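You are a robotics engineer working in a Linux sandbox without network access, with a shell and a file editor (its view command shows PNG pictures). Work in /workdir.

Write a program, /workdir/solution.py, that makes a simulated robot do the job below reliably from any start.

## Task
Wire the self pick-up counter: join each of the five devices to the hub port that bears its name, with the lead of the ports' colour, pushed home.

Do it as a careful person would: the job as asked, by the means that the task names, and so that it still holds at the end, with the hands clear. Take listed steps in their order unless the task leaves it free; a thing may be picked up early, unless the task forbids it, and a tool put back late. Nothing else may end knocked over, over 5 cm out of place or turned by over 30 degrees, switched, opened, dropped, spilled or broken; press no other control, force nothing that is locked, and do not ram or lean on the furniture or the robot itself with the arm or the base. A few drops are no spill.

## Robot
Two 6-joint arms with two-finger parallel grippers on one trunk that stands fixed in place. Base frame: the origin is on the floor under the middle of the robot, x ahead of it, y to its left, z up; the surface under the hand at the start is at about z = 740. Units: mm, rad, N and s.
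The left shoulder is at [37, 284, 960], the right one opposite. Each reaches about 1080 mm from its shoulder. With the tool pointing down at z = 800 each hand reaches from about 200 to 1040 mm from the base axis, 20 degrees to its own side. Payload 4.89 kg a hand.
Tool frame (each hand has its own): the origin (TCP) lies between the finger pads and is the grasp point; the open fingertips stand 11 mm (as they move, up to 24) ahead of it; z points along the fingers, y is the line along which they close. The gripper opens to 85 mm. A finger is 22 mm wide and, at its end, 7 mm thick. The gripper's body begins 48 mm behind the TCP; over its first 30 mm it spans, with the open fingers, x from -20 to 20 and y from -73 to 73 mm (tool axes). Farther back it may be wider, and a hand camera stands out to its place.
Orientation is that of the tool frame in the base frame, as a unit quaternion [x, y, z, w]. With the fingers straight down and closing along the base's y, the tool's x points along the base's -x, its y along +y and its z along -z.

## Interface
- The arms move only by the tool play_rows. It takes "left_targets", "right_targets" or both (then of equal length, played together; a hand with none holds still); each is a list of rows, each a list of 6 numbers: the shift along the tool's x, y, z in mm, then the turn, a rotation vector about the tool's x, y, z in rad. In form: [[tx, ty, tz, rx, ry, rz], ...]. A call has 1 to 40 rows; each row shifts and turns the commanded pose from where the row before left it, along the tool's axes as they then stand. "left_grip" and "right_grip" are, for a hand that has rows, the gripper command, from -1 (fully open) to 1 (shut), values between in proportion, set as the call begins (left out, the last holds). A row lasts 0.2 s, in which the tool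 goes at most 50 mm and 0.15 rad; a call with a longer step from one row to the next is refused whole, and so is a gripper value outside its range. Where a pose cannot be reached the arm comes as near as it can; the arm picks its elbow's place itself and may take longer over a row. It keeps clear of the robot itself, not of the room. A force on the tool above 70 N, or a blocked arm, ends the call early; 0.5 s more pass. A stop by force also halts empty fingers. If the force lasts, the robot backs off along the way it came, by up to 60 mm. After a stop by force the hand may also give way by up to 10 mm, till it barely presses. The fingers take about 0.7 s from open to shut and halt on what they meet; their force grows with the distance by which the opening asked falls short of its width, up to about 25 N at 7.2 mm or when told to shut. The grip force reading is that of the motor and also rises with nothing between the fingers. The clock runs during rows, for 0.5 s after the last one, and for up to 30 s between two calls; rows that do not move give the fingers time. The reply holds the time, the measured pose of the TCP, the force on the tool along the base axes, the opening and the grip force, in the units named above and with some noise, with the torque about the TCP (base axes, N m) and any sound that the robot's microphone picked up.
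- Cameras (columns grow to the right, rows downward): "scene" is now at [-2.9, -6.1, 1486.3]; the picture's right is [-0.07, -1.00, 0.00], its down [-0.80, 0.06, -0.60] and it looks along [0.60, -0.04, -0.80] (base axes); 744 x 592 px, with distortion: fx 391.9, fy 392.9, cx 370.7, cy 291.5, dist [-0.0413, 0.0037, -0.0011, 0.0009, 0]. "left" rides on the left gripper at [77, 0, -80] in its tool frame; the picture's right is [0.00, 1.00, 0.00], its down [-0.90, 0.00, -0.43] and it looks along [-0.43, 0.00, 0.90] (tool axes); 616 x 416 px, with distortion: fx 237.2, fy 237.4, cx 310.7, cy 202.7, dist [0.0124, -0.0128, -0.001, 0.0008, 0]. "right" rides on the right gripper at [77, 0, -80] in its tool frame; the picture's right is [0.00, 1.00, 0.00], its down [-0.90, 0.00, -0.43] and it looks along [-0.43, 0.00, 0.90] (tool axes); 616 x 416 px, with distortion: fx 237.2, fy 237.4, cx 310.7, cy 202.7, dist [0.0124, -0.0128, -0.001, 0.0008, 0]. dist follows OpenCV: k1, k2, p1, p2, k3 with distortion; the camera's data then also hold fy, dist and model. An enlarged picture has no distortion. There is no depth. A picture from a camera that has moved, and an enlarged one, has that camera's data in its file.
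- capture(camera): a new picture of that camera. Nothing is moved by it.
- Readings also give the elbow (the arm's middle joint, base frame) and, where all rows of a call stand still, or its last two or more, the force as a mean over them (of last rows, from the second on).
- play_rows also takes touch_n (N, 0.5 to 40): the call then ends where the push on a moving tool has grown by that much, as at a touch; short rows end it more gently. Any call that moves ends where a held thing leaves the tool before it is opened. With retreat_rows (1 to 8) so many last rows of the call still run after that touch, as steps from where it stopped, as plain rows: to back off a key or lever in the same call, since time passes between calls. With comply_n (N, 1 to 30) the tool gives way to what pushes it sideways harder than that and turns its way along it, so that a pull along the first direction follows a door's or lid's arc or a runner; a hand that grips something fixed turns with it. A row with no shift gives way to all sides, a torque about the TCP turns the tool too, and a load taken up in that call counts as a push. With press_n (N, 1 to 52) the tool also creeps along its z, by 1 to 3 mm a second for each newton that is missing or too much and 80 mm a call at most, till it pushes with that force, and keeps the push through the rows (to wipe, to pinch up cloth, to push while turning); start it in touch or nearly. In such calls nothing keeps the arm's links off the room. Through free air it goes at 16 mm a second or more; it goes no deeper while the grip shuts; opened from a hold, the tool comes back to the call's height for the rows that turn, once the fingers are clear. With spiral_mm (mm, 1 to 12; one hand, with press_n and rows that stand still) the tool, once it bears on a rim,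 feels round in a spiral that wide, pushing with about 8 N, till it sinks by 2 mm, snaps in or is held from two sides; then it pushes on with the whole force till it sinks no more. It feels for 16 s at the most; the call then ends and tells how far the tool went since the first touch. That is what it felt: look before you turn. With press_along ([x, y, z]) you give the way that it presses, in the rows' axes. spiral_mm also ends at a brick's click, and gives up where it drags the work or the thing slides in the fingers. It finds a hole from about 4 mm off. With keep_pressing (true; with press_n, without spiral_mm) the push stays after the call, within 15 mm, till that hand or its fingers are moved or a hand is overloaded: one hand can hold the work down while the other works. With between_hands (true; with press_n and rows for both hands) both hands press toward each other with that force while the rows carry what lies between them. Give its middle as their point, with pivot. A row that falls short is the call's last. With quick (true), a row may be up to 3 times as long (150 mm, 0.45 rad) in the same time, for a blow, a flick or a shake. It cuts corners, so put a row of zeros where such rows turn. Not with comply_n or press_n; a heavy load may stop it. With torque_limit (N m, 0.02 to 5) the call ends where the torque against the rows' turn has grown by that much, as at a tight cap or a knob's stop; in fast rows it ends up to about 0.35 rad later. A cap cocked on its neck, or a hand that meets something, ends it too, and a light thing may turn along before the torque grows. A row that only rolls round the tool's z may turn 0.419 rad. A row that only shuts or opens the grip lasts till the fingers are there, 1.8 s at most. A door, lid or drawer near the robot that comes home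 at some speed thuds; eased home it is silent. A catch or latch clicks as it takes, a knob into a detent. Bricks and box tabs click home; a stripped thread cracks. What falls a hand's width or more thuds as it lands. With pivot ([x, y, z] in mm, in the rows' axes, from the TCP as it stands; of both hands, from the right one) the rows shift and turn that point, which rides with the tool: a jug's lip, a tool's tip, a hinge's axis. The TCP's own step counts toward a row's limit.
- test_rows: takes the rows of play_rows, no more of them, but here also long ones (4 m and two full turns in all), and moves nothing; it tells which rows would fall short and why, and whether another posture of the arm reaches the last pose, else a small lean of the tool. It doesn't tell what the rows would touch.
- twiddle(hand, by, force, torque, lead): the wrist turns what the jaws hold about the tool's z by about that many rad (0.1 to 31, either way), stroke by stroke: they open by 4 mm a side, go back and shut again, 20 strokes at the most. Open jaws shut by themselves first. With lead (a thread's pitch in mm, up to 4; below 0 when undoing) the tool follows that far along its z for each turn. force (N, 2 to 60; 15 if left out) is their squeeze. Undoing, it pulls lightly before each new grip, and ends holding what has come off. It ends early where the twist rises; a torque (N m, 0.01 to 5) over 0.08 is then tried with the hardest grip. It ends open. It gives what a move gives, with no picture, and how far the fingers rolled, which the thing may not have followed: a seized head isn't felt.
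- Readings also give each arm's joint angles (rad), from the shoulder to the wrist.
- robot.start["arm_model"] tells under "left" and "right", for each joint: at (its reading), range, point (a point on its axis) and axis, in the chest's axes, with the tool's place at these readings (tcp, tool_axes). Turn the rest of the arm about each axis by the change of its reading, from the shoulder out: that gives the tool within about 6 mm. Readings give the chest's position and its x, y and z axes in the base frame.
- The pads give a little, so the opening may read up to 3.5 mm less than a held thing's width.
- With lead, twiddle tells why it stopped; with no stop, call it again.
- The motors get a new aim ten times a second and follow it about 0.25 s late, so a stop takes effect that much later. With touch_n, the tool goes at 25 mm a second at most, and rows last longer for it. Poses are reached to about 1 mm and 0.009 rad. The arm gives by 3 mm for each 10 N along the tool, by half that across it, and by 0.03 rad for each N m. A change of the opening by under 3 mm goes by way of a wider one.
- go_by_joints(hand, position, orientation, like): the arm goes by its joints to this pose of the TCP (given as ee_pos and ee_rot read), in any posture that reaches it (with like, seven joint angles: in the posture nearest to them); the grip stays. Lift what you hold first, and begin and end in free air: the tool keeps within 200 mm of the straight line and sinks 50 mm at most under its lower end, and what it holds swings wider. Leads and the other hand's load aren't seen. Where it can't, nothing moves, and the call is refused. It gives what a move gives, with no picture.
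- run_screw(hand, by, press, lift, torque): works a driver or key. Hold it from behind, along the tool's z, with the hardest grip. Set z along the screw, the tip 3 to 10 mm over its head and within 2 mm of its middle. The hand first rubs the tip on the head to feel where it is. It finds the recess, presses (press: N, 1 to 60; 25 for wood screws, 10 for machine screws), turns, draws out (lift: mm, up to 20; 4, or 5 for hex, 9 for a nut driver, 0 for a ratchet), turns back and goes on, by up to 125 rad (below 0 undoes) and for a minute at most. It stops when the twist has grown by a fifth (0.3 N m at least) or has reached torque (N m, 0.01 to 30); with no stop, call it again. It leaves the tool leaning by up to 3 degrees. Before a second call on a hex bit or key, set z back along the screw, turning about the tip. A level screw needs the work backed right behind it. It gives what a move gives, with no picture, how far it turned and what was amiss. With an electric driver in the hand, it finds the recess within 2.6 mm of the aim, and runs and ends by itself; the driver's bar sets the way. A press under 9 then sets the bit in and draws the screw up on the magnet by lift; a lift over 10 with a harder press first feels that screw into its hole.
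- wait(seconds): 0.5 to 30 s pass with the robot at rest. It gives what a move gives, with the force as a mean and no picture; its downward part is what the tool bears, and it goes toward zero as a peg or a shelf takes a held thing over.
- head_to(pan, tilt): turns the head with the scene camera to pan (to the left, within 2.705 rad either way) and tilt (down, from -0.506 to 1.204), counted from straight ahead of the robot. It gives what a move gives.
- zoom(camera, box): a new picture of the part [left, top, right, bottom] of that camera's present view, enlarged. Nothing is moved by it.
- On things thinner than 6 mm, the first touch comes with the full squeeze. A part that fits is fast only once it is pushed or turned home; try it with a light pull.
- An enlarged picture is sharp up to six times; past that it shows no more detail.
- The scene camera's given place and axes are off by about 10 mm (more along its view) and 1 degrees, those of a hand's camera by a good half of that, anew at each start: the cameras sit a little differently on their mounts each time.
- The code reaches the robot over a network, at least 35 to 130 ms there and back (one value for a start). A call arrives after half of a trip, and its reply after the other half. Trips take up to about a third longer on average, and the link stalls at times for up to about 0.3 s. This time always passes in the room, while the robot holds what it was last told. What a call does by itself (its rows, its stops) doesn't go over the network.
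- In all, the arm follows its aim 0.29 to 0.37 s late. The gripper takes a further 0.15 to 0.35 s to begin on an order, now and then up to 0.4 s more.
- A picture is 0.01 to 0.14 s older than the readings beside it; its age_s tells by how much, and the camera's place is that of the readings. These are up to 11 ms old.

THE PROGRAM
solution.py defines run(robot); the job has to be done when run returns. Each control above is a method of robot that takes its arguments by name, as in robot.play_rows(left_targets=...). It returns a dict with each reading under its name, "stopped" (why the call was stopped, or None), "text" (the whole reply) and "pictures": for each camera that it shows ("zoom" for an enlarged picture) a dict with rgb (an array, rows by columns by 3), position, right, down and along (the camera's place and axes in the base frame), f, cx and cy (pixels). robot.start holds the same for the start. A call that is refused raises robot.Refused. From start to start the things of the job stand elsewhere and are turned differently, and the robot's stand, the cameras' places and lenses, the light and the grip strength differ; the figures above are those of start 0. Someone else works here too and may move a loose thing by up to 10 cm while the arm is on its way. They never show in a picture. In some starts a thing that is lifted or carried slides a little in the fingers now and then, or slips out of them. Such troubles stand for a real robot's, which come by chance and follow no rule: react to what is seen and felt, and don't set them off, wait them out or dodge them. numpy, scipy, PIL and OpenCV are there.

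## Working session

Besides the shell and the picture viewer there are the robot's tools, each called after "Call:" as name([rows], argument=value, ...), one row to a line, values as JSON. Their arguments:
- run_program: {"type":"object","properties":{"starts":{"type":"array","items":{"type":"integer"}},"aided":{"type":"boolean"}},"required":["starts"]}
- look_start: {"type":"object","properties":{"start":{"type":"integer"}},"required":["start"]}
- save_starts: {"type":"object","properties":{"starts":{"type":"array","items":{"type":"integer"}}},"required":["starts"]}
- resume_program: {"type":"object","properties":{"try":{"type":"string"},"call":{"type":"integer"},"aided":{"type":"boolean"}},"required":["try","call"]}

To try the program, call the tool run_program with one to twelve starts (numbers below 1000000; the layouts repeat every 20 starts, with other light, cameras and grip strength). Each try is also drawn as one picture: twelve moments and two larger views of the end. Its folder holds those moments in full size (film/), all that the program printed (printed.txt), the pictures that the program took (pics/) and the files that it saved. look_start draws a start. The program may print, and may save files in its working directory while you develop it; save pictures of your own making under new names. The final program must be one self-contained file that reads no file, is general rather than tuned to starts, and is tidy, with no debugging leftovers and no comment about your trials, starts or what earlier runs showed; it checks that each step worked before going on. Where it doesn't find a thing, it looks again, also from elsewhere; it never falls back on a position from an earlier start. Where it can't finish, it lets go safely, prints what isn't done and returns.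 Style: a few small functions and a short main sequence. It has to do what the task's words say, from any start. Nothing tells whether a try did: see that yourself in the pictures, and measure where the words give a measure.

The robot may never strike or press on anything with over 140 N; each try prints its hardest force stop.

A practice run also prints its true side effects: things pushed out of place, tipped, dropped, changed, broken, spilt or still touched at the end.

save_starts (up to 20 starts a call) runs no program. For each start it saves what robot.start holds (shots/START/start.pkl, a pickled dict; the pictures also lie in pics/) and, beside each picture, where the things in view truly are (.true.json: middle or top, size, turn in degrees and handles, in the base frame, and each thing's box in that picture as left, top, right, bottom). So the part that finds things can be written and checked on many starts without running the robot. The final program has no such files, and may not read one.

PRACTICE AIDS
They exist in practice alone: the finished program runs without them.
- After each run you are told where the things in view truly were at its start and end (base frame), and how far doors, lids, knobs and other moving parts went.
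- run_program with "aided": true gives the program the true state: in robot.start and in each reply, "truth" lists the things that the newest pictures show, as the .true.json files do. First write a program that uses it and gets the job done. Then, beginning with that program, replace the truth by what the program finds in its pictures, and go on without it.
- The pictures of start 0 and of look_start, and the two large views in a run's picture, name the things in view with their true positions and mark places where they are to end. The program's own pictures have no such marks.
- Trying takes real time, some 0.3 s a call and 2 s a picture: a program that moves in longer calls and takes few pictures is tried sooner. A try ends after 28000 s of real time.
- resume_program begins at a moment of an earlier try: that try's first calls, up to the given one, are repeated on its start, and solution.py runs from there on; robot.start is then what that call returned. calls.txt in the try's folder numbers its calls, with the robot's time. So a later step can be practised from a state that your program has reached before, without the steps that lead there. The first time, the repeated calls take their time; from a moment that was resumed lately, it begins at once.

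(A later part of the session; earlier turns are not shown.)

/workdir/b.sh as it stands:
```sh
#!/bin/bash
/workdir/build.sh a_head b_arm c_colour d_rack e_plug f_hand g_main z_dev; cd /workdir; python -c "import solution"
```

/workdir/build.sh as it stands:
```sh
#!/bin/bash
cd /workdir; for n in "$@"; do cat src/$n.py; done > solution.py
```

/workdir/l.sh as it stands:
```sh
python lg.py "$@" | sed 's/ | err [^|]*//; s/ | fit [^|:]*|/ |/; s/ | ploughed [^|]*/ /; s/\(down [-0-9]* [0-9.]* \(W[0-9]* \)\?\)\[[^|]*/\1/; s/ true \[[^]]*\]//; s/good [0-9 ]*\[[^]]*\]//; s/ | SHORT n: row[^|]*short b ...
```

Call:
run_program(starts=[34,22,25,28,31,33], aided=true)

```text
start 34: the program ran to its end; ended at 656 s after 346 calls; force stops 0; side effects: none; picture: runs/028_start34/film.png
truly, at the start (base frame, mm): red lead middle [516.0, 143.0, 743.0]; red plug middle [537.0, 394.0, 746.0], turned -5.0 degrees; red plug middle [496.0, -108.0, 746.0], turned 175.0 degrees; purple lead middle [473.0, 21.0, 743.0]; purple plug middle [451.0, 252.0, 747.0], turned 5.0 degrees; purple plug middle [499.0, -209.0, 745.0], turned -174.0 degrees; yellow lead middle [438.0, 215.0, 743.0]; yellow plug middle [476.0, 455.0, 746.0], turned -9.0 degrees; yellow plug middle [403.0, -26.0, 746.0], turned 177.0 degrees; green lead middle [380.0, 63.0, 742.0]; green plug middle [397.0, 325.0, 745.0], turned -3.0 degrees; green plug middle [361.0, -198.0, 745.0], turned 178.0 degrees; white lead middle [358.0, 102.0, 743.0]; white plug middle [321.0, 359.0, 745.0], turned 10.0 degrees; white plug middle [419.0, -150.0, 745.0], turned -167.0 degrees
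truly, at the end (base frame, mm): red lead middle [438.0, 321.0, 754.0]; red plug middle [562.0, 415.0, 775.0], turned -90.0 degrees; red plug middle [562.0, 213.0, 775.0], turned -90.0 degrees; purple lead middle [447.0, 27.0, 755.0]; purple plug middle [561.0, 81.0, 775.0], turned -90.0 degrees; purple plug middle [561.0, -42.0, 775.0], turned -90.0 degrees; yellow lead middle [436.0, 233.0, 756.0]; yellow plug middle [563.0, 310.0, 774.0], turned -90.0 degrees; yellow plug middle [563.0, 169.0, 775.0], turned -90.0 degrees; green lead middle [436.0, -89.0, 755.0]; green plug middle [564.0, 37.0, 775.0], turned -90.0 degrees; green plug middle [564.0, -216.0, 775.0], turned -90.0 degrees; white lead middle [438.0, -6.0, 757.0]; white plug middle [560.0, 125.0, 775.0], turned -90.0 degrees; white plug middle [560.0, -131.0, 775.0], turned -90.0 degrees; battery middle [461.0, -523.0, 767.0], turned -90.0 degrees
All five leads are plugged in.

start 22: the program ran to its end; ended at 600 s after 310 calls; force stops 0; side effects: none; picture: runs/028_start22/film.png
truly, at the start (base frame, mm): red lead middle [420.0, 9.0, 743.0]; red plug middle [412.0, 261.0, 746.0], turned 2.0 degrees; red plug middle [430.0, -242.0, 746.0], turned -178.0 degrees; purple lead middle [470.0, -229.0, 742.0]; purple plug middle [483.0, 2.0, 745.0], turned -3.0 degrees; purple plug middle [459.0, -460.0, 745.0], turned 177.0 degrees; yellow lead middle [358.0, -32.0, 743.0]; yellow plug middle [351.0, 211.0, 746.0], turned 1.0 degrees; yellow plug middle [363.0, -275.0, 746.0], turned -179.0 degrees; green lead middle [338.0, -199.0, 742.0]; green plug middle [325.0, 65.0, 745.0], turned 3.0 degrees; green plug middle [350.0, -462.0, 745.0], turned -177.0 degrees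; white lead middle [272.0, 33.0, 742.0]; white plug middle [282.0, 293.0, 745.0], turned -2.0 degrees; white plug middle [264.0, -227.0, 745.0], turned 178.0 degrees; battery middle [411.0, -517.0, 767.0], turned -90.0 degrees
truly, at the end (base frame, mm): red lead middle [388.0, 167.0, 754.0]; red plug middle [512.0, 265.0, 774.0], turned -90.0 degrees; red plug middle [512.0, 63.0, 775.0], turned -90.0 degrees; purple lead middle [395.0, -141.0, 756.0]; purple plug middle [511.0, -69.0, 775.0], turned -90.0 degrees; purple plug middle [511.0, -192.0, 775.0], turned -90.0 degrees; yellow lead middle [386.0, 89.0, 756.0]; yellow plug middle [514.0, 160.0, 775.0], turned -90.0 degrees; yellow plug middle [514.0, 19.0, 775.0], turned -90.0 degrees; green lead middle [387.0, -242.0, 756.0]; green plug middle [514.0, -113.0, 775.0], turned -90.0 degrees; green plug middle [514.0, -366.0, 775.0], turned -90.0 degrees; white lead middle [387.0, -155.0, 757.0]; white plug middle [510.0, -25.0, 775.0], turned -90.0 degrees; white plug middle [510.0, -281.0, 775.0], turned -90.0 degrees; battery middle [411.0, -621.0, 767.0], turned -90.0 degrees
All five leads are plugged in.

start 25: the program ran to its end; ended at 629 s after 336 calls; force stops 0; side effects: none; picture: runs/028_start25/film.png
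truly, at the start (base frame, mm): red lead middle [575.0, -45.0, 744.0]; red plug middle [603.0, 199.0, 746.0], turned 5.0 degrees; red plug middle [560.0, -284.0, 746.0], turned -162.0 degrees; purple lead middle [578.0, -153.0, 742.0]; purple plug middle [577.0, 78.0, 745.0], turned 0.0 degrees; purple plug middle [582.0, -384.0, 745.0], turned -179.0 degrees; yellow lead middle [517.0, 33.0, 743.0]; yellow plug middle [522.0, 276.0, 746.0], turned -1.0 degrees; yellow plug middle [510.0, -211.0, 746.0], turned 179.0 degrees; green lead middle [440.0, -12.0, 742.0]; green plug middle [467.0, 251.0, 745.0], turned -6.0 degrees; green plug middle [411.0, -274.0, 745.0], turned 174.0 degrees; white lead middle [541.0, -43.0, 742.0]; white plug middle [558.0, 217.0, 745.0], turned -4.0 degrees; white plug middle [526.0, -303.0, 745.0], turned 176.0 degrees; battery middle [561.0, -517.0, 767.0], turned -90.0 degrees
truly, at the end (base frame, mm): red lead middle [538.0, 170.0, 754.0]; red plug middle [662.0, 265.0, 775.0], turned -90.0 degrees; red plug middle [662.0, 63.0, 775.0], turned -90.0 degrees; purple lead middle [547.0, -118.0, 756.0]; purple plug middle [661.0, -69.0, 775.0], turned -90.0 degrees; purple plug middle [661.0, -192.0, 775.0], turned -90.0 degrees; yellow lead middle [537.0, 96.0, 758.0]; yellow plug middle [663.0, 160.0, 776.0], turned -90.0 degrees; yellow plug middle [664.0, 19.0, 775.0], turned -90.0 degrees; green lead middle [536.0, -243.0, 756.0]; green plug middle [664.0, -113.0, 775.0], turned -90.0 degrees; green plug middle [664.0, -366.0, 775.0], turned -90.0 degrees; white lead middle [539.0, -158.0, 755.0]; white plug middle [660.0, -25.0, 775.0], turned -90.0 degrees; white plug middle [660.0, -281.0, 775.0], turned -90.0 degrees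; tag barrel middle [471.0, -621.0, 772.0], turned -90.0 degrees
All five leads are plugged in.

start 28: the program ran to its end; ended at 625 s after 332 calls; force stops 0; side effects: none; picture: runs/028_start28/film.png
truly, at the start (base frame, mm): red lead middle [500.0, -11.0, 743.0]; red plug middle [531.0, 236.0, 746.0], turned -7.0 degrees; red plug middle [472.0, -258.0, 746.0], turned 178.0 degrees; purple lead middle [504.0, -45.0, 742.0]; purple plug middle [469.0, 182.0, 745.0], turned 5.0 degrees; purple plug middle [530.0, -272.0, 745.0], turned -179.0 degrees; yellow lead middle [406.0, -57.0, 744.0]; yellow plug middle [403.0, 187.0, 746.0], turned -1.0 degrees; yellow plug middle [386.0, -298.0, 747.0], turned 168.0 degrees; green lead middle [406.0, -190.0, 742.0]; green plug middle [368.0, 72.0, 745.0], turned 8.0 degrees; green plug middle [443.0, -451.0, 745.0], turned -172.0 degrees; white lead middle [322.0, -33.0, 742.0]; white plug middle [327.0, 227.0, 745.0], turned -1.0 degrees; white plug middle [320.0, -294.0, 745.0], turned 179.0 degrees; battery middle [461.0, -517.0, 767.0], turned -90.0 degrees
truly, at the end (base frame, mm): red lead middle [439.0, 168.0, 755.0]; red plug middle [562.0, 265.0, 775.0], turned -90.0 degrees; red plug middle [562.0, 63.0, 775.0], turned -90.0 degrees; purple lead middle [445.0, -123.0, 755.0]; purple plug middle [561.0, -69.0, 775.0], turned -90.0 degrees; purple plug middle [561.0, -192.0, 775.0], turned -90.0 degrees; yellow lead middle [437.0, 85.0, 757.0]; yellow plug middle [564.0, 160.0, 775.0], turned -90.0 degrees; yellow plug middle [563.0, 19.0, 775.0], turned -90.0 degrees; green lead middle [437.0, -242.0, 756.0]; green plug middle [564.0, -113.0, 775.0], turned -90.0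 degrees; green plug middle [564.0, -366.0, 775.0], turned -90.0 degrees; white lead middle [438.0, -157.0, 757.0]; white plug middle [560.0, -25.0, 775.0], turned -90.0 degrees; white plug middle [560.0, -281.0, 775.0], turned -90.0 degrees; battery middle [461.0, -621.0, 767.0], turned -90.0 degrees
All five leads are plugged in.

start 31: the program ran to its end; ended at 634 s after 340 calls; force stops 0; side effects: none; picture: runs/028_start31/film.png
truly, at the start (base frame, mm): red lead middle [453.0, 56.0, 743.0]; red plug middle [422.0, 305.0, 746.0], turned 7.0 degrees; red plug middle [486.0, -194.0, 746.0], turned -173.0 degrees; purple lead middle [419.0, -132.0, 742.0]; purple plug middle [407.0, 99.0, 745.0], turned 3.0 degrees; purple plug middle [433.0, -363.0, 745.0], turned -177.0 degrees; yellow lead middle [346.0, -20.0, 744.0]; yellow plug middle [328.0, 219.0, 746.0], turned -11.0 degrees; yellow plug middle [375.0, -257.0, 746.0], turned 177.0 degrees; green lead middle [357.0, -73.0, 742.0]; green plug middle [401.0, 187.0, 745.0], turned -10.0 degrees; green plug middle [313.0, -332.0, 745.0], turned 171.0 degrees; white lead middle [281.0, 3.0, 742.0]; white plug middle [274.0, 263.0, 745.0], turned 2.0 degrees; white plug middle [289.0, -257.0, 745.0], turned -178.0 degrees; battery middle [411.0, -517.0, 767.0], turned -90.0 degrees
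truly, at the end (base frame, mm): red lead middle [389.0, 172.0, 754.0]; red plug middle [512.0, 265.0, 775.0], turned -90.0 degrees; red plug middle [512.0, 63.0, 774.0], turned -90.0 degrees; purple lead middle [395.0, -142.0, 755.0]; purple plug middle [511.0, -69.0, 774.0], turned -90.0 degrees; purple plug middle [511.0, -192.0, 775.0], turned -90.0 degrees; yellow lead middle [387.0, 84.0, 754.0]; yellow plug middle [513.0, 160.0, 775.0], turned -90.0 degrees; yellow plug middle [514.0, 19.0, 775.0], turned -90.0 degrees; green lead middle [386.0, -242.0, 755.0]; green plug middle [514.0, -113.0, 775.0], turned -90.0 degrees; green plug middle [514.0, -366.0, 775.0], turned -90.0 degrees; white lead middle [388.0, -157.0, 758.0]; white plug middle [510.0, -25.0, 775.0], turned -90.0 degrees; white plug middle [510.0, -281.0, 775.0], turned -90.0 degrees; battery middle [411.0, -621.0, 767.0], turned -90.0 degrees
All five leads are plugged in.

start 33: the program ran to its end; ended at 2550 s after 1365 calls; force stops 0; side effects: none; picture: runs/028_start33/film.png
truly, at the start (base frame, mm): red lead middle [554.0, 46.0, 743.0]; red plug middle [541.0, 298.0, 746.0], turned 3.0 degrees; red plug middle [561.0, -206.0, 746.0], turned 179.0 degrees; purple lead middle [557.0, -129.0, 742.0]; purple plug middle [527.0, 100.0, 745.0], turned 8.0 degrees; purple plug middle [589.0, -358.0, 745.0], turned -172.0 degrees; yellow lead middle [479.0, -25.0, 743.0]; yellow plug middle [495.0, 217.0, 746.0], turned 1.0 degrees; yellow plug middle [460.0, -267.0, 746.0], turned 176.0 degrees; green lead middle [513.0, -137.0, 743.0]; green plug middle [484.0, 126.0, 746.0], turned 10.0 degrees; green plug middle [538.0, -400.0, 745.0], turned -174.0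 degrees; white lead middle [411.0, 50.0, 742.0]; white plug middle [415.0, 310.0, 745.0], turned -1.0 degrees; white plug middle [409.0, -210.0, 745.0], turned 179.0 degrees; battery middle [511.0, -467.0, 767.0], turned -90.0 degrees
truly, at the end (base frame, mm): red lead middle [489.0, 224.0, 753.0]; red plug middle [611.0, 113.0, 774.0], turned -90.0 degrees; red plug middle [612.0, 315.0, 775.0], turned -90.0 degrees; purple lead middle [553.0, -41.0, 742.0]; purple plug middle [563.0, 188.0, 745.0], turned 4.0 degrees; purple plug middle [504.0, -265.0, 745.0], turned 166.0 degrees; yellow lead middle [475.0, 50.0, 749.0]; yellow plug middle [498.0, -146.0, 749.0], turned 164.0 degrees; yellow plug middle [613.0, 210.0, 775.0], turned -89.0 degrees; green lead middle [489.0, -185.0, 753.0]; green plug middle [614.0, -63.0, 775.0], turned -90.0 degrees; green plug middle [614.0, -316.0, 775.0], turned -90.0 degrees; white lead middle [378.0, -9.0, 742.0]; white plug middle [487.0, 179.0, 745.0], turned -69.0 degrees; white plug middle [412.0, -254.0, 745.0], turned -170.0 degrees; tag barrel middle [421.0, -623.0, 772.0], turned -90.0 degrees
Not plugged home: yellow (port 4 from the left), white (port 5 from the left), purple (port 6 from the left), purple (port 8 from the left), white (port 9 from the left)
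```

```bash
cd /workdir && ./b.sh; sh l.sh 028
```

```text
028_start22 [31]y [55] yellow [172. 116.] t0 ('left', 0.0, 3, '') | down 0 0 | grip 15.4 15.4 | slid 1.2 | FAULT [145. 102.] 98 [76]yP [100]r [124]r [147] purple [67. -435.] t0 ('right', 0.0, 7, '') | down 0 0 | grip 17.1 17.1 | slid -0.4 | FAULT [59. -330.] 99 [168]p [191]p [214]g [237]g [260]w [283]w GAPS [0.4 0.4 0. 0. -0.4 0.4 0. 0.4 0. 0.] 
028_start25 [31]y [55]y [78]r [102]rP [126] purple [94. -372.] t0 ('right', 0.0, 7, '') | down 0 0 | grip 17.4 17.1 | slid 0.0 | FAULT [58. -293.] 93 [147]pP [172] purple [114. -51.] t0 ('right', 0.0, 5, '') | down 6 2.9 | grip 16.8 16.8 | slid 0.0 | play_rows ['heard: thud'] | FAULT [85. -46.] 121 [194]pP [218]w [241] white [133. -2.] t0 ('right', 0.0, 4, '') | down -44 1.9 W48 | grip 3.4 3.4 [261]wP [285]g [309]g GAPS [0.4 0.8 0. 0.4 -0.4 0. -0.4 0. 0. 0.] 
028_start28 [31]y [55] yellow [191. 120.] t0 ('left', 0.0, 3, '') | down 20 1.7 | grip 15.1 15.1 | slid -6.0 | FAULT [101. 83.] 125 [77]yP [101]r [125]rP [149] purple [46. -255.] t0 ('right', 0.0, 7, '') | down 0 0 | grip 17.4 17.4 | slid 0.0 | push [-6.2 0.2 -0.2] | spiral [2.8 0.5 2.2] SNAP [175]p [198]g [221] green [163. 3.] t0 ('right', 0.0, 6, '') | down -28 3.2 W48 | grip 0.0 0.0 [241]g [264]w [287]w [314] press 7 right | took 16.8 GAPS [0. 0. -0.4 -0.4 -0.8 1.2 0.8 2. 0.8 0.4] GAPS [-0.4 -0.4 -0.8 -0.4 -1.2 0.4 0. 0.4 0. 0.] 
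028_start31 [31] yellow [197. 244.] t0 ('left', 0.0, 1, '') | down 0 0 | grip 14.8 14.8 | slid 0.4 | FAULT [193. 315.] 96 [52]y [76] yellow [138. 116.] t0 ('left', 0.0, 3, '') | down 42 3.0 | grip 12.0 12.0 [100]y [123] red [104. 330.] t0 ('left', 0.0, 0, '') | down 0 0 | grip 11.8 11.8 | slid 0.4 | FAULT [53. 326.] 85 [144]rD [169]rP [193]p [217]p [241]g [266]gP [290]w [313]w GAPS [-0.4 -0.4 -0.8 -0.8 -0.8 0. -0.4 0. -0.4 -0.4] 
028_start33 [31] yellow [131. 191.] t0 ('left', 0.0, 1, '') | down 0 0 | grip 15.3 15.3 | slid 0.4 | FAULT [160. 487.] 134 [52] yellow [148. 83.] t0 ('left', 0.0, 1, 'D') | down -22 3.3 | grip 16.0 15.7 | slid -4.0 HIDDEN 0.14 | play_rows ['heard: thud'] | push [1.9 -0.3 -1.] SNAP [79] yellow [202. 212.] t0 ('left', 0.0, 3, '') | down -44 0.1 | grip 7.0 7.0 [99] yellow [196. 182.] t1 ('left', 0.0, 3, '') | down 2 2.2 | grip 13.3 13.3 [123] yellow [118. 156.] t0 ('left', 0.0, 3, '') | down 0 0 | grip 12.8 12.8 [146] hang 1 left | took 15.1 | play_rows ['heard: pop'] | push [0.5 -0.4 -0.] SNAP [166] yellow [145. 136.] t0 ('left', 0.0, 3, '') | down 4 2.1 | grip 12.8 12.8 [190] yellow [124. 146.] t1 ('left', 0.0, 3, '') | down 16 1.4 | grip 12.7 12.7 [214] yellow [120. 120.] t2 ('left', 0.0, 3, '') | down 2 2.5 | grip 12.8 12.8 [238] hang 1 left | took 14.9 | play_rows ['heard: pop'] | push [-9.5 -0.7 1.3] | spiral [1.8 -0.4 2.9] SNAP [260] yellow [150. 131.] t0 ('left', 0.0, 3, '') | down -22 0.4 | grip 13.2 13.2 [284] yellow [124. 132.] t1 ('left', 0.0, 3, '') | down 16 2.3 | grip 13.2 13.2 [308] yellow [120. 108.] t2 ('left', 0.0, 3, '') | down 2 2.3 | grip 12.9 12.9 [332] hang 1 left | took 14.9 | play_rows ['heard: pop'] | push [0.3 -0.3 0.2] SNAP [352] yellow [189. 140.] t0 ('left', 0.0, 3, '') | down 0 0 | grip 12.8 12.8 [375] yellow [121. 152.]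 t1 ('left', 0.0, 3, '') | down 16 0.4 | grip 12.6 12.6 [399] yellow [123. 125.] t2 ('left', 0.0, 3, '') | down 2 2.1 | grip 12.6 12.6 [423] hang 1 left | took 15.2 | play_rows ['heard: pop'] | push [0.2 -0.4 0.6] SNAP [443] yellow [153. 140.] t0 ('left', 0.0, 3, '') | down -6 0 | grip 13.3 13.3 [467] yellow [124. 134.] t1 ('left', 0.0, 3, '') | down 16 2.0 | grip 13.2 13.2 [491] yellow [118. 111.] t2 ('left', 0.0, 3, '') | down 2 1.7 | grip 13.3 12.7 [515] yellow [129. 107.] t3 ('left', 0.0, 3, '') | down 0 0 | grip 13.2 13.2 [538] yellow [115. 80.] t3 ('left', 0.0, 3, '') | down -8 0 W7 | grip 13.2 13.2 [562] yellow [124. 60.] t3 ('left', 0.0, 3, '') | down -10 1.5 W6 | grip 13.1 13.1 [586] yellow [124. 39.] t3 ('left', 0.0, 3, '') | down -10 0.5 | grip 13.1 13.1 [610] yellow [118. 18.] t3 ('left', 0.0, 3, '') | down -4 0 | grip 13.3 13.3 [634] yellow [117. -9.] t3 ('left', 0.0, 3, '') | down -6 0 W7 | grip 12.6 12.6 [658] yellow [116. -24.] t3 ('left', 0.0, 3, '') | down -4 0 W8 | grip 13.1 13.1 [682] yellow [115. -45.] t3 ('left', 0.0, 3, '') | down -8 0 | grip 12.6 12.6 [706] yellow [115. -72.] t3 ('left', 0.0, 3, '') | down -10 0 | grip 13.4 13.4 [730] yellow [115. -89.] t3 ('left', 0.0, 3, '') | down -10 0 | grip 12.8 12.8 [754] yellow [116. -111.] t3 ('right', 0.0, 3, '') | down -10 0 | grip 12.8 12.8 [778] yellow [118. -132.] t3 ('right', 0.0, 3, '') | down -10 0 | grip 12.9 12.9 [802] yellow [115. -155.] t3 ('right', 0.0, 3, '') | down -10 0 | grip 12.8 12.8 [826] yellow [110. -168.] t3 ('right', 0.0, 3, '') | down -10 0 | grip 13.3 12.9 [850] yellow [118. -197.] t3 ('right', 0.0, 3, '') | down -10 0 | grip 19.2 19.2 [870] yellow [118. -198.] t4 ('right', 0.0, 3, '') | down 26 0.3 | grip 19.3 19.3 [890] yellow [118. -200.] t5 ('right', 0.0, 3, '') | down 8 0.2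 | grip 19.6 19.6 [910] red [85. 273.] t0 ('left', 0.0, 0, '') | down 0 0 | grip 11.8 11.8 | slid 0.4 | FAULT [142. 567.] 142 [931] red [88. 152.] t0 ('left', 0.0, 0, 'D') | down -44 2.2 W40 [947] red [88. 150.] t1 ('left', 0.0, 0, 'D') | down -44 3.3 W40 [963] red [86. 152.] t2 ('left', 0.0, 0, 'D') | down -44 2.3 W40 [979] red [87. 152.] t3 ('left', 0.0, 0, 'D') | down -44 3.4 W39 [995] red [87. 152.] t4 ('left', 0.0, 0, 'D') | down -44 3.4 W39 [1011] red [86. 152.] t5 ('left', 0.0, 0, 'D') | down -44 2.7 W39 [1025]pR [1038]g [1061]g [1084] yellow [148. -192.] t0 ('right', 0.0, 3, '') | down 0 0 | grip 13.5 13.5 [1107] yellow [125. -173.] t1 ('right', 0.0, 3, '') | down 14 0.1 W7 | grip 13.0 13.0 [1131] yellow [115. -189.] t2 ('right', 0.0, 3, '') | down 0 0 | grip 12.6 12.6 [1154] yellow [122. -167.] t3 ('right', 0.0, 3, '') | down -10 0.6 W8 | grip 12.8 12.8 [1178] yellow [114. -188.] t4 ('right', 0.0, 3, '') | down -28 0 | grip 13.2 13.2 [1202] yellow [128. -168.] t5 ('right', 0.0, 3, '') | down 8 0.0 | grip 13.2 13.2 [1226] red [87. 153.] t0 ('left', 0.0, 0, 'D') | down -42 3.2 W36 | STOP stopped in row 4 (left hand): the held thing left the tool | grip 0.2 0.2 [1246]rPD [1272]r [1295] yellow [115. -191.] t0 ('right', 0.0, 3, '') | down 0 0 | grip 12.9 12.9 [1318] yellow [127. -171.] t1 ('right', 0.0, 3, '') | down 0 0 | grip 13.0 13.0 [1341] yellow [115. -194.] t2 ('right', 0.0, 3, '') | down 2 0 | grip 13.2 13.2 SURVEY [0, 1, 2, 6, 9] under: p(122,-291,-100 d0.03) y(114,-193,-29 d0.05) w(214,-280,-80 d0.06) w(138,153,20 d0.10) p(63,162,90 d0.44 c0.13) GAPS [0.4 0.4 0. -4. -4. -4. -0.4 -4. -4. 0.] GAPS [0.4 0.4 0. -4. -4. -4. -0.4 -4. -4. 0.] 
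028_start34 [31] yellow [100. 329.] t0 ('left', 0.0, 1, '') | down 0 0 | grip 15.3 15.3 | slid -0.4 | STOP stopped in row 6 (left hand): the held thing left the tool | FAULT [122. 394.] 98 [52]yP [77] yellow [156. 124.] t0 ('left', 0.0, 3, '') | down 0 0 | grip 14.7 14.7 | slid 0.4 | play_rows ['heard: thud'] | FAULT [84. 73.] 120 [98]yP [120]rR [135]r [159]rP [183]p [206]p [229]g [252] green [163. -4.] t0 ('left', 0.0, 6, '') | down -44 3.5 W48 | grip 3.1 2.4 [272]gP [296]w [319]w GAPS [0. 0.8 0. 0.4 0.4 0.4 0. 0.4 0.8 0.4]
```

```bash
cd /workdir && ls && wc -l src/* solution.py && cat b.sh build.sh
```

```text
b.sh
ba1.py
base.py
build.sh
cl.py
dev.py
e1.py
e2.py
e3.py
e4.py
ed.py
fin.py
l.sh
lg.py
m1.py
m2.py
m3.py
mo.py
mont.py
pics
runs
shots
solution.py
src
start0
t1.py
t10.py
t11.py
t12.py
t13.py
t14.py
t15.py
t16.py
t17.py
t18.py
t19.py
t2.py
t20.py
t21.py
t3.py
t4.py
t5.py
t6.py
t7.py
t8.py
t9.py
tmp
zm.py
    71 src/a_head.py
   128 src/b_arm.py
    36 src/c_colour.py
   140 src/d_rack.py
   146 src/e_plug.py
   263 src/f_hand.py
   192 src/g_main.py
    79 src/x_aided.py
    43 src/x_exp.py
    10 src/x_fault.py
    22 src/x_reach.py
    36 src/x_ret.py
    38 src/x_roll.py
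     8 src/x_survey.py
    52 src/z_dev.py
  1028 solution.py
  2292 total
#!/bin/bash
/workdir/build.sh a_head b_arm c_colour d_rack e_plug f_hand g_main z_dev; cd /workdir; python -c "import solution"
#!/bin/bash
cd /workdir; for n in "$@"; do cat src/$n.py; done > solution.py
```

```bash
cd /workdir && cat src/a_head.py src/b_arm.py src/c_colour.py src/d_rack.py
```

```text
"""Wires the pick-up counter: each lead joins a device to the hub port of the same colour."""
from collections import namedtuple
from functools import lru_cache
from itertools import product

import cv2
import numpy as np
from numpy.lib.stride_tricks import sliding_window_view
from scipy.optimize import least_squares
from scipy.spatial.transform import Rotation
from scipy.special import expit

UP = np.array([0., 0., 1.])
HANDS = ('left', 'right')
STILL = [0.] * 6
TABLE_Z = 740.
FINGER_REACH = 23.7
TILTS = (0., .3, .5)
MOST_TRIES, MOST_HANGS, MOST_PRESSES, MOST_ROUNDS = 6, 4, 3, 60

# The rack: each port's colour and its place along the front, to the left of the hub's middle.
PORTS = [('red', 290.), ('yellow', 185.), ('red', 88.), ('yellow', 44.), ('white', 0.),
         ('purple', -44.), ('green', -88.), ('purple', -167.), ('white', -256.), ('green', -341.)]
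HUB, LEFT_LEADS = range(2, 7), ('yellow', 'red')
PORT_RISE = 35.
PORT_PLATE = (23.1, 19.1)
RACK_SPAN, RACK_HEIGHT = (-378., 328.), 80.
# The part of the table where leads can lie: how far out from the front, and from where to where along it.
MAT = (310., -468., 400.)
# How far to the left or right a lead is drawn by one plug to bring its other plug in front of the hub.
DRAW_LEFT, DRAW_RIGHT = 580., -497.

# A plug is a boot, a block and a metal tip in a line.
Shape = namedtuple('Shape', 'width height tip')
PLUGS = {'red': Shape(12., 12., 10.), 'yellow': Shape(15., 13., 13.), 'white': Shape(14., 10., 6.),
         'purple': Shape(17., 10., 9.), 'green': Shape(11., 11., 14.)}
BLOCK, BOOT, ROUNDING, WHITE_TOP = 28., 10., 2.8, 5.
YAWS = np.radians(np.arange(-180, 180, 10))


def mate(index):
    """The other port of the same colour."""
    return next(other for other, (colour, _) in enumerate(PORTS) if colour == PORTS[index][0] and other != index)


def device_port(colour):
    return next(index for index, (other, _) in enumerate(PORTS) if other == colour and index not in HUB)


def outward(colour):
    """1 if a lead's device stands left of the hub, -1 if right of it."""
    return 1 if colour in LEFT_LEADS else -1


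def turn(axis, angle):
    return Rotation.from_rotvec(np.asarray(axis, float) * angle).as_matrix()


def heading(yaw):
    return np.array([np.cos(yaw), np.sin(yaw), 0.])


def pointing_down(yaw, tilt=0.):
    """The tool's axes with the fingers down and the camera looking towards yaw, the wrist leaning back by tilt."""
    return turn(UP, yaw) @ np.diag([-1., 1., -1.]) @ turn([0, 1, 0], -tilt)


def rotvec(matrix):
    return Rotation.from_matrix(matrix).as_rotvec()


# ---------------------------------------------------------------- arms and cameras

class Picture:
    """An undistorted picture and its camera, which rides on a carrier (place, axes) at a mount."""

    def __init__(self, data, carrier, mount):
        self.rgb = np.asarray(data['rgb'], np.float32)
        self.f, self.centre = data['f'], np.array([data['cx'], data['cy']])
        self.carrier = carrier
        self.set_mount(mount)

    def set_mount(self, mount):
        place, axes = self.carrier
        self.place, self.axes = place + axes @ mount[:3], axes @ turn(mount[3:], 1)

    def project(self, points):
        local = (np.asarray(points) - self.place) @ self.axes
        return local[..., :2] / np.maximum(local[..., 2:], 1) * self.f + self.centre

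    def shows(self, points):
        pixels = self.project(points)
        return ((pixels >= 0) & (pixels <= np.array(self.rgb.shape[1::-1]) - 1)).all(axis=-1)

    def sample(self, points, image=None):
        pixels = self.project(points).astype(np.float32)
        return cv2.remap(self.rgb if image is None else image, pixels[..., 0], pixels[..., 1], cv2.INTER_LINEAR)


def given_mount(data, place, axes):
    """The camera's pose as its picture gives it, as a shift and a turn in a carrier's axes."""
    camera_axes = np.column_stack([data['right'], data['down'], data['along']])
    return np.r_[(data['position'] - place) @ axes, rotvec(axes.T @ camera_axes)]


def plane_grid(middle, across, down, width, height, step):
    """The points of a rectangle in space, laid out like a picture's pixels."""
    columns, rows = (np.arange(-round(size / 2 / step), round(size / 2 / step) + 1) * step for size in (width, height))
    return middle + columns[None, :, None] * across + rows[:, None, None] * down


class Arm:
    """One arm with its gripper and camera, moved by poses (place, axes) in the base frame."""

    def __init__(self, robot, name):
        self.robot, self.name = robot, name
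        self.side = 1 if name == 'left' else -1
        self.reply, self.lens = robot.start, robot.start['pictures'][name]
        self.aim, self.aim_axes = self.place, self.axes
        self.mount = self.given_mount = given_mount(self.lens, self.place, self.axes)

    def read(self, what):
        return np.array(self.reply[f'{self.name}_{what}'], float)

    def heard(self, sound):
        return sound in str(self.reply.get('heard', ''))

    @property
    def place(self):
        return self.read('ee_pos')

    @property
    def axes(self):
        return Rotation.from_quat(self.read('ee_rot')).as_matrix()

    def rows_through(self, stops, step, angle):
        """The rows from the commanded pose through stops, each a place or a pose, and the pose they end at."""
        rows, place, axes = [], self.aim, self.aim_axes
        for stop in stops:
            goal, goal_axes = stop if isinstance(stop, tuple) else (stop, axes)
            shift, swing = (goal - place) @ axes, rotvec(axes.T @ goal_axes)
            count = int(max(1, np.ceil(np.linalg.norm(shift) / step), np.ceil(np.linalg.norm(swing) / angle)))
            rows += [(np.r_[shift @ turn(swing, i / count), swing] / count).tolist() for i in range(count)]
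            place, axes = goal, goal_axes
        return rows, place, axes

    def reaches(self, *stops):
        rows = self.rows_through(stops, 200., .8)[0]
        return 'fall short' not in self.robot.test_rows(**{f'{self.name}_targets': rows})['text']

    def move(self, *stops, step=40., rest=0, opening=None, **options):
        """Goes through stops; tells whether nothing stopped it."""
        rows, self.aim, self.aim_axes = self.rows_through(stops, step, .12)
        rows += [STILL] * rest
        if opening is not None:
            options[f'{self.name}_grip'] = float(np.clip(1 - opening / 42.5, -1, 1))
        for first in range(0, len(rows), 40):
            self.reply = self.robot.play_rows(**{f'{self.name}_targets': rows[first:first + 40]}, **options)
            if self.reply['stopped'] or 'out of reach' in self.reply['text'] or 'press_n' in options:
                self.aim, self.aim_axes = self.place, self.axes
                return False
        self.track()
        return True

    def track(self):
        """The joints move in small steps, so the commanded pose is kept as a mean of the readings in free air."""
        if np.linalg.norm(self.read('force')) < 3:
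            gain = .35 if np.linalg.norm(self.place - self.aim) < 10 else 1
            self.aim = self.aim + gain * (self.place - self.aim)
            self.aim_axes = self.aim_axes @ turn(rotvec(self.aim_axes.T @ self.axes), gain)

    def travel(self, place, yaw):
        """Goes through free air with open fingers, first turning a wrist that is near its end back."""
        wrist = self.read('joint angles')[-1]
        unwound = self.aim_axes @ turn(UP, wrist - np.clip(wrist, -1.7, 1.7))
        self.move((self.aim, unwound), (place, pointing_down(yaw)), rest=1, opening=85)

    def grip(self, opening):
        self.move(rest=1, opening=opening)

    def look(self, box):
        data = self.robot.zoom(camera=self.name, box=list(box))['pictures']['zoom']
        return Picture(data, (self.place, self.axes), self.mount)

    def look_at(self, point):
        """A picture enlarged three times around a point."""
        size = np.array(self.lens['rgb'].shape[1::-1])
        corner = Picture(self.lens, (self.place, self.axes), self.mount).project(point) - size / 6
        corner = np.clip(corner, 0, size - size // 3).astype(int)
        return self.look(np.r_[corner, corner + size // 3].tolist())

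    def viewpoint(self, target, azimuth, elevation, distance, roll=0.):
        """The tool's pose at which the camera looks at target."""
        along = np.cos(elevation) * heading(azimuth) - np.sin(elevation) * UP
        right = heading(azimuth + np.pi / 2)
        axes = np.column_stack([right, np.cross(along, right), along]) @ turn(UP, roll) @ turn(self.mount[3:], -1)
        return target - distance * along - axes @ self.mount[:3], axes


# ---------------------------------------------------------------- colours

# Each colour against the table top, as log(red / green) and log(blue / green).
TINTS = {'red': (.89, .05), 'yellow': (.11, -.92), 'purple': (.23, .77), 'green': (-.59, -.35)}


def table_colour(picture, middle, size=300):
    points = plane_grid(np.r_[middle[:2], TABLE_Z], heading(0), heading(np.pi / 2), .6 * size, size, 4)
    shown = picture.shows(points)
    return np.median(picture.sample(points)[shown] if shown.any() else picture.rgb.reshape(-1, 3), axis=0)


def likeness(rgb, table, colour):
    """How much each pixel has of a colour: about 1 for the pure colour, 0 for any other."""
    ratio = np.log((rgb + 4) / (table + 4))
    red, blue = ratio[..., 0] - ratio[..., 1], ratio[..., 2] - ratio[..., 1]
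    a, b = np.array(TINTS[colour]) / np.dot(TINTS[colour], TINTS[colour])
    return np.clip(red * a + blue * b - 1.2 * np.abs(red * b - blue * a), 0, 1).astype(np.float32)


def lead_maps(rgb, table):
    """For each lead, how far each pixel belongs to it. White is a little bluer than the table, and not dark."""
    maps = {colour: likeness(rgb, table, colour) for colour in TINTS}
    ratio = np.log((rgb + 4) / (table + 4))
    white = np.minimum.reduce([(ratio[..., 2] - ratio[..., 0] - .02) / .1, (ratio.mean(axis=-1) + .55) / .25,
                               (.22 - np.maximum.reduce([maps[c] for c in ('red', 'yellow', 'green')])) / .1,
                               (.3 - maps['purple']) / .1])
    lit = np.clip((ratio.max(axis=-1) + 1.4) / .3, 0, 1)
    maps = {colour: np.clip((match - .12) / .42, 0, 1) * lit for colour, match in maps.items()}
    return {**maps, 'white': np.clip(white, 0, 1).astype(np.float32)}


def own_and_other(maps, colour):
    return maps[colour], np.maximum.reduce([match for other, match in maps.items() if other != colour])


# ---------------------------------------------------------------- the rack

class Rack:
    """The row of devices; its origin is the hub's middle port."""

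    def __init__(self, pose):
        self.pose = np.array(pose, float)
        self.origin, self.yaw = self.pose[:3], self.pose[3]
        self.inward, self.left = heading(self.yaw), heading(self.yaw + np.pi / 2)
        self.table_z = self.origin[2] - PORT_RISE

    def point(self, out, along, rise):
        """The point that far out from the front, to the left of the origin, and over the table."""
        return self.origin - out * self.inward + along * self.left + (rise - PORT_RISE) * UP

    def port(self, index):
        return self.point(0, PORTS[index][1], PORT_RISE)

    def locate(self, point):
        """How far out from the front and how far to the left a point lies."""
        return (self.origin - point) @ self.inward, (point - self.origin) @ self.left


def spot_rack(picture):
    """Roughly finds the row of coloured ports in a wide picture, or returns None."""
    step, middle = 2., np.array([600., 0., TABLE_Z + PORT_RISE])
    table = table_colour(picture, middle - [130, 0, 0])
    best = (0, None)
    for yaw in np.radians(np.arange(-15, 15.1, 1.5)):
        points = plane_grid(middle, heading(yaw + np.pi / 2), heading(yaw), 1400, 700, step)
        rgb = picture.sample(points)
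        maps = {colour: cv2.blur(likeness(rgb, table, colour), (9, 7)) for colour in TINTS}
        score = np.mean([np.roll(np.minimum(cv2.dilate(maps[colour], np.ones((3, 5))), .25), -round(along / step), 1)
                         for colour, along in PORTS if colour in TINTS], axis=0)
        score = cv2.blur(score, (3, 3)) / .25
        if score.max() > best[0]:
            best = (score.max(), np.r_[points[np.unravel_index(score.argmax(), score.shape)], yaw])
    return Rack(best[1]) if best[0] > .62 else None


def port_by_colour(picture, rack, index):
    """The pixel at the middle of a port's plate, looked for widely by its colour."""
    points = plane_grid(rack.port(index), rack.left, UP, 76, 70, 1.)
    if PORTS[index][0] not in TINTS or picture.shows(points).mean() < .8:
        return None
    table = table_colour(picture, rack.point(100, PORTS[index][1], 0))
    match = np.minimum(likeness(picture.sample(points), table, PORTS[index][0]), .35) / .35
    inner, outer = cv2.blur(match, (23, 19)), cv2.blur(match, (33, 29))
    score = cv2.GaussianBlur(2 * inner - outer, (0, 0), 1.5)
    return picture.project(points[np.unravel_index(score.argmax(), score.shape)]) if score.max() > .35 else None


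def port_by_edges(picture, rack, index):
    """The pixel at the middle of a port's plate, measured closely by its four edges."""
    step, (width, height) = .2, PORT_PLATE
    points = plane_grid(rack.port(index), rack.left, UP, width + 9, height + 9, step)
    if not picture.shows(points).all():
        return None
    patch = cv2.GaussianBlur(picture.sample(points), (0, 0), 1.5)
    offsets = []
    for image, size, other in ((patch, width, height), (patch.transpose(1, 0, 2), height, width)):
        row, band = len(image) // 2, int((other / 2 - 5) / step)
        slope = np.linalg.norm(np.gradient(image[row - band:row + band + 1].mean(axis=0), axis=0), axis=1)
        places = (np.arange(len(slope)) - len(slope) // 2) * step
        shifts = np.arange(-3, 3.01, .05)
        low, high = (np.interp(shifts + sign * size / 2, places, slope) for sign in (-1, 1))
        fit = np.sqrt(low * high)
        if fit.max() < 1.2 or abs(shifts[fit.argmax()]) > 2.8:
            return None
        weight = np.maximum(fit - .7 * fit.max(), 0) * (np.abs(shifts - shifts[fit.argmax()]) < 1)
        offsets.append(shifts @ weight / weight.sum())
    return picture.project(rack.port(index) + offsets[0] * rack.left + offsets[1] * UP)


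def adjust(arms, views, rack, finder, tolerance):
    """Fits the rack's pose and both cameras' mounts to the ports seen; also returns the misfits."""
    seen = [(arm, picture, index, finder(picture, rack, index))
            for arm, picture in views for index in range(len(PORTS))]
    seen = [sight for sight in seen if sight[3] is not None]

    def apply(values):
        for number, arm in enumerate(arms):
            arm.mount = values[4 + 6 * number:10 + 6 * number]
        for arm, picture in views:
            picture.set_mount(arm.mount)
        return Rack(values[:4])

    def misfits(values):
        trial = apply(values)
        priors = [(arm.mount - arm.given_mount) / [30, 30, 30, .04, .04, .04] for arm in arms]
        priors.append([(trial.table_z - TABLE_Z) / 4])
        return np.concatenate([(picture.project(trial.port(index)) - pixel) / tolerance
                               for _, picture, index, pixel in seen] + priors)

    fit = least_squares(misfits, np.concatenate([rack.pose] + [arm.mount for arm in arms]),
                        loss='soft_l1' if tolerance > 1 else 'cauchy', x_scale='jac')
    errors = np.hypot(*fit.fun[:2 * len(seen)].reshape(-1, 2).T) * tolerance
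    return apply(fit.x), [(arm, index, error) for (arm, _, index, _), error in zip(seen, errors)]


def measure_rack(arms, rack):
    """Looks at the ports from several sides with each hand, which also calibrates the hands' cameras."""
    views = []
    for arm in arms:
        for along, azimuth, elevation, roll in ((250, .0, .75, .0), (140, .45, .6, -.25), (20, -.4, .65, .3),
                                                (0, .3, .5, .35), (100, -.1, .85, -.4)):
            target = rack.point(0, arm.side * along - 25, PORT_RISE - 12)
            arm.move(arm.viewpoint(target, rack.yaw + arm.side * azimuth, elevation, 215, arm.side * roll), rest=3)
            views.append((arm, arm.look((126, 10, 496, 260))))
        park(arm)
    for finder, tolerance in ((port_by_colour, 3), (port_by_colour, 3), (port_by_edges, 1), (port_by_edges, .5)):
        rack, misfits = adjust(arms, views, rack, finder, tolerance)
    good = min(sum(error < 1.5 for seer, _, error in misfits if seer is arm) for arm in arms)
    log('rack', rack.pose.round(4), [arm.mount.round(4) for arm in arms], 'good', good, len(misfits),
        np.percentile([m[2] for m in misfits], [50, 90, 100]).round(2))
    return rack if good >= 10 else None


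def park(arm):
    place = np.array([420., arm.side * 640, 1060])
    if np.linalg.norm(arm.place - place) > 20:
        arm.travel(place, 0)


def find_rack(robot, arms):
    """Finds the rack with the head's camera, looking again from other angles if need be, and measures it."""
    for arm in arms:
        park(arm)
    for angles in (None, (0., .85), (.25, 1.), (-.25, 1.)):
        if angles:
            robot.head_to(pan=angles[0], tilt=angles[1])
        data = robot.zoom(camera='scene', box=[110, 90, 634, 507])['pictures']['zoom']
        base = np.zeros(3), np.eye(3)
        rack = spot_rack(Picture(data, base, given_mount(data, *base)))
        rack = rack and measure_rack(arms, rack)
        if rack:
            return rack
    return None
```

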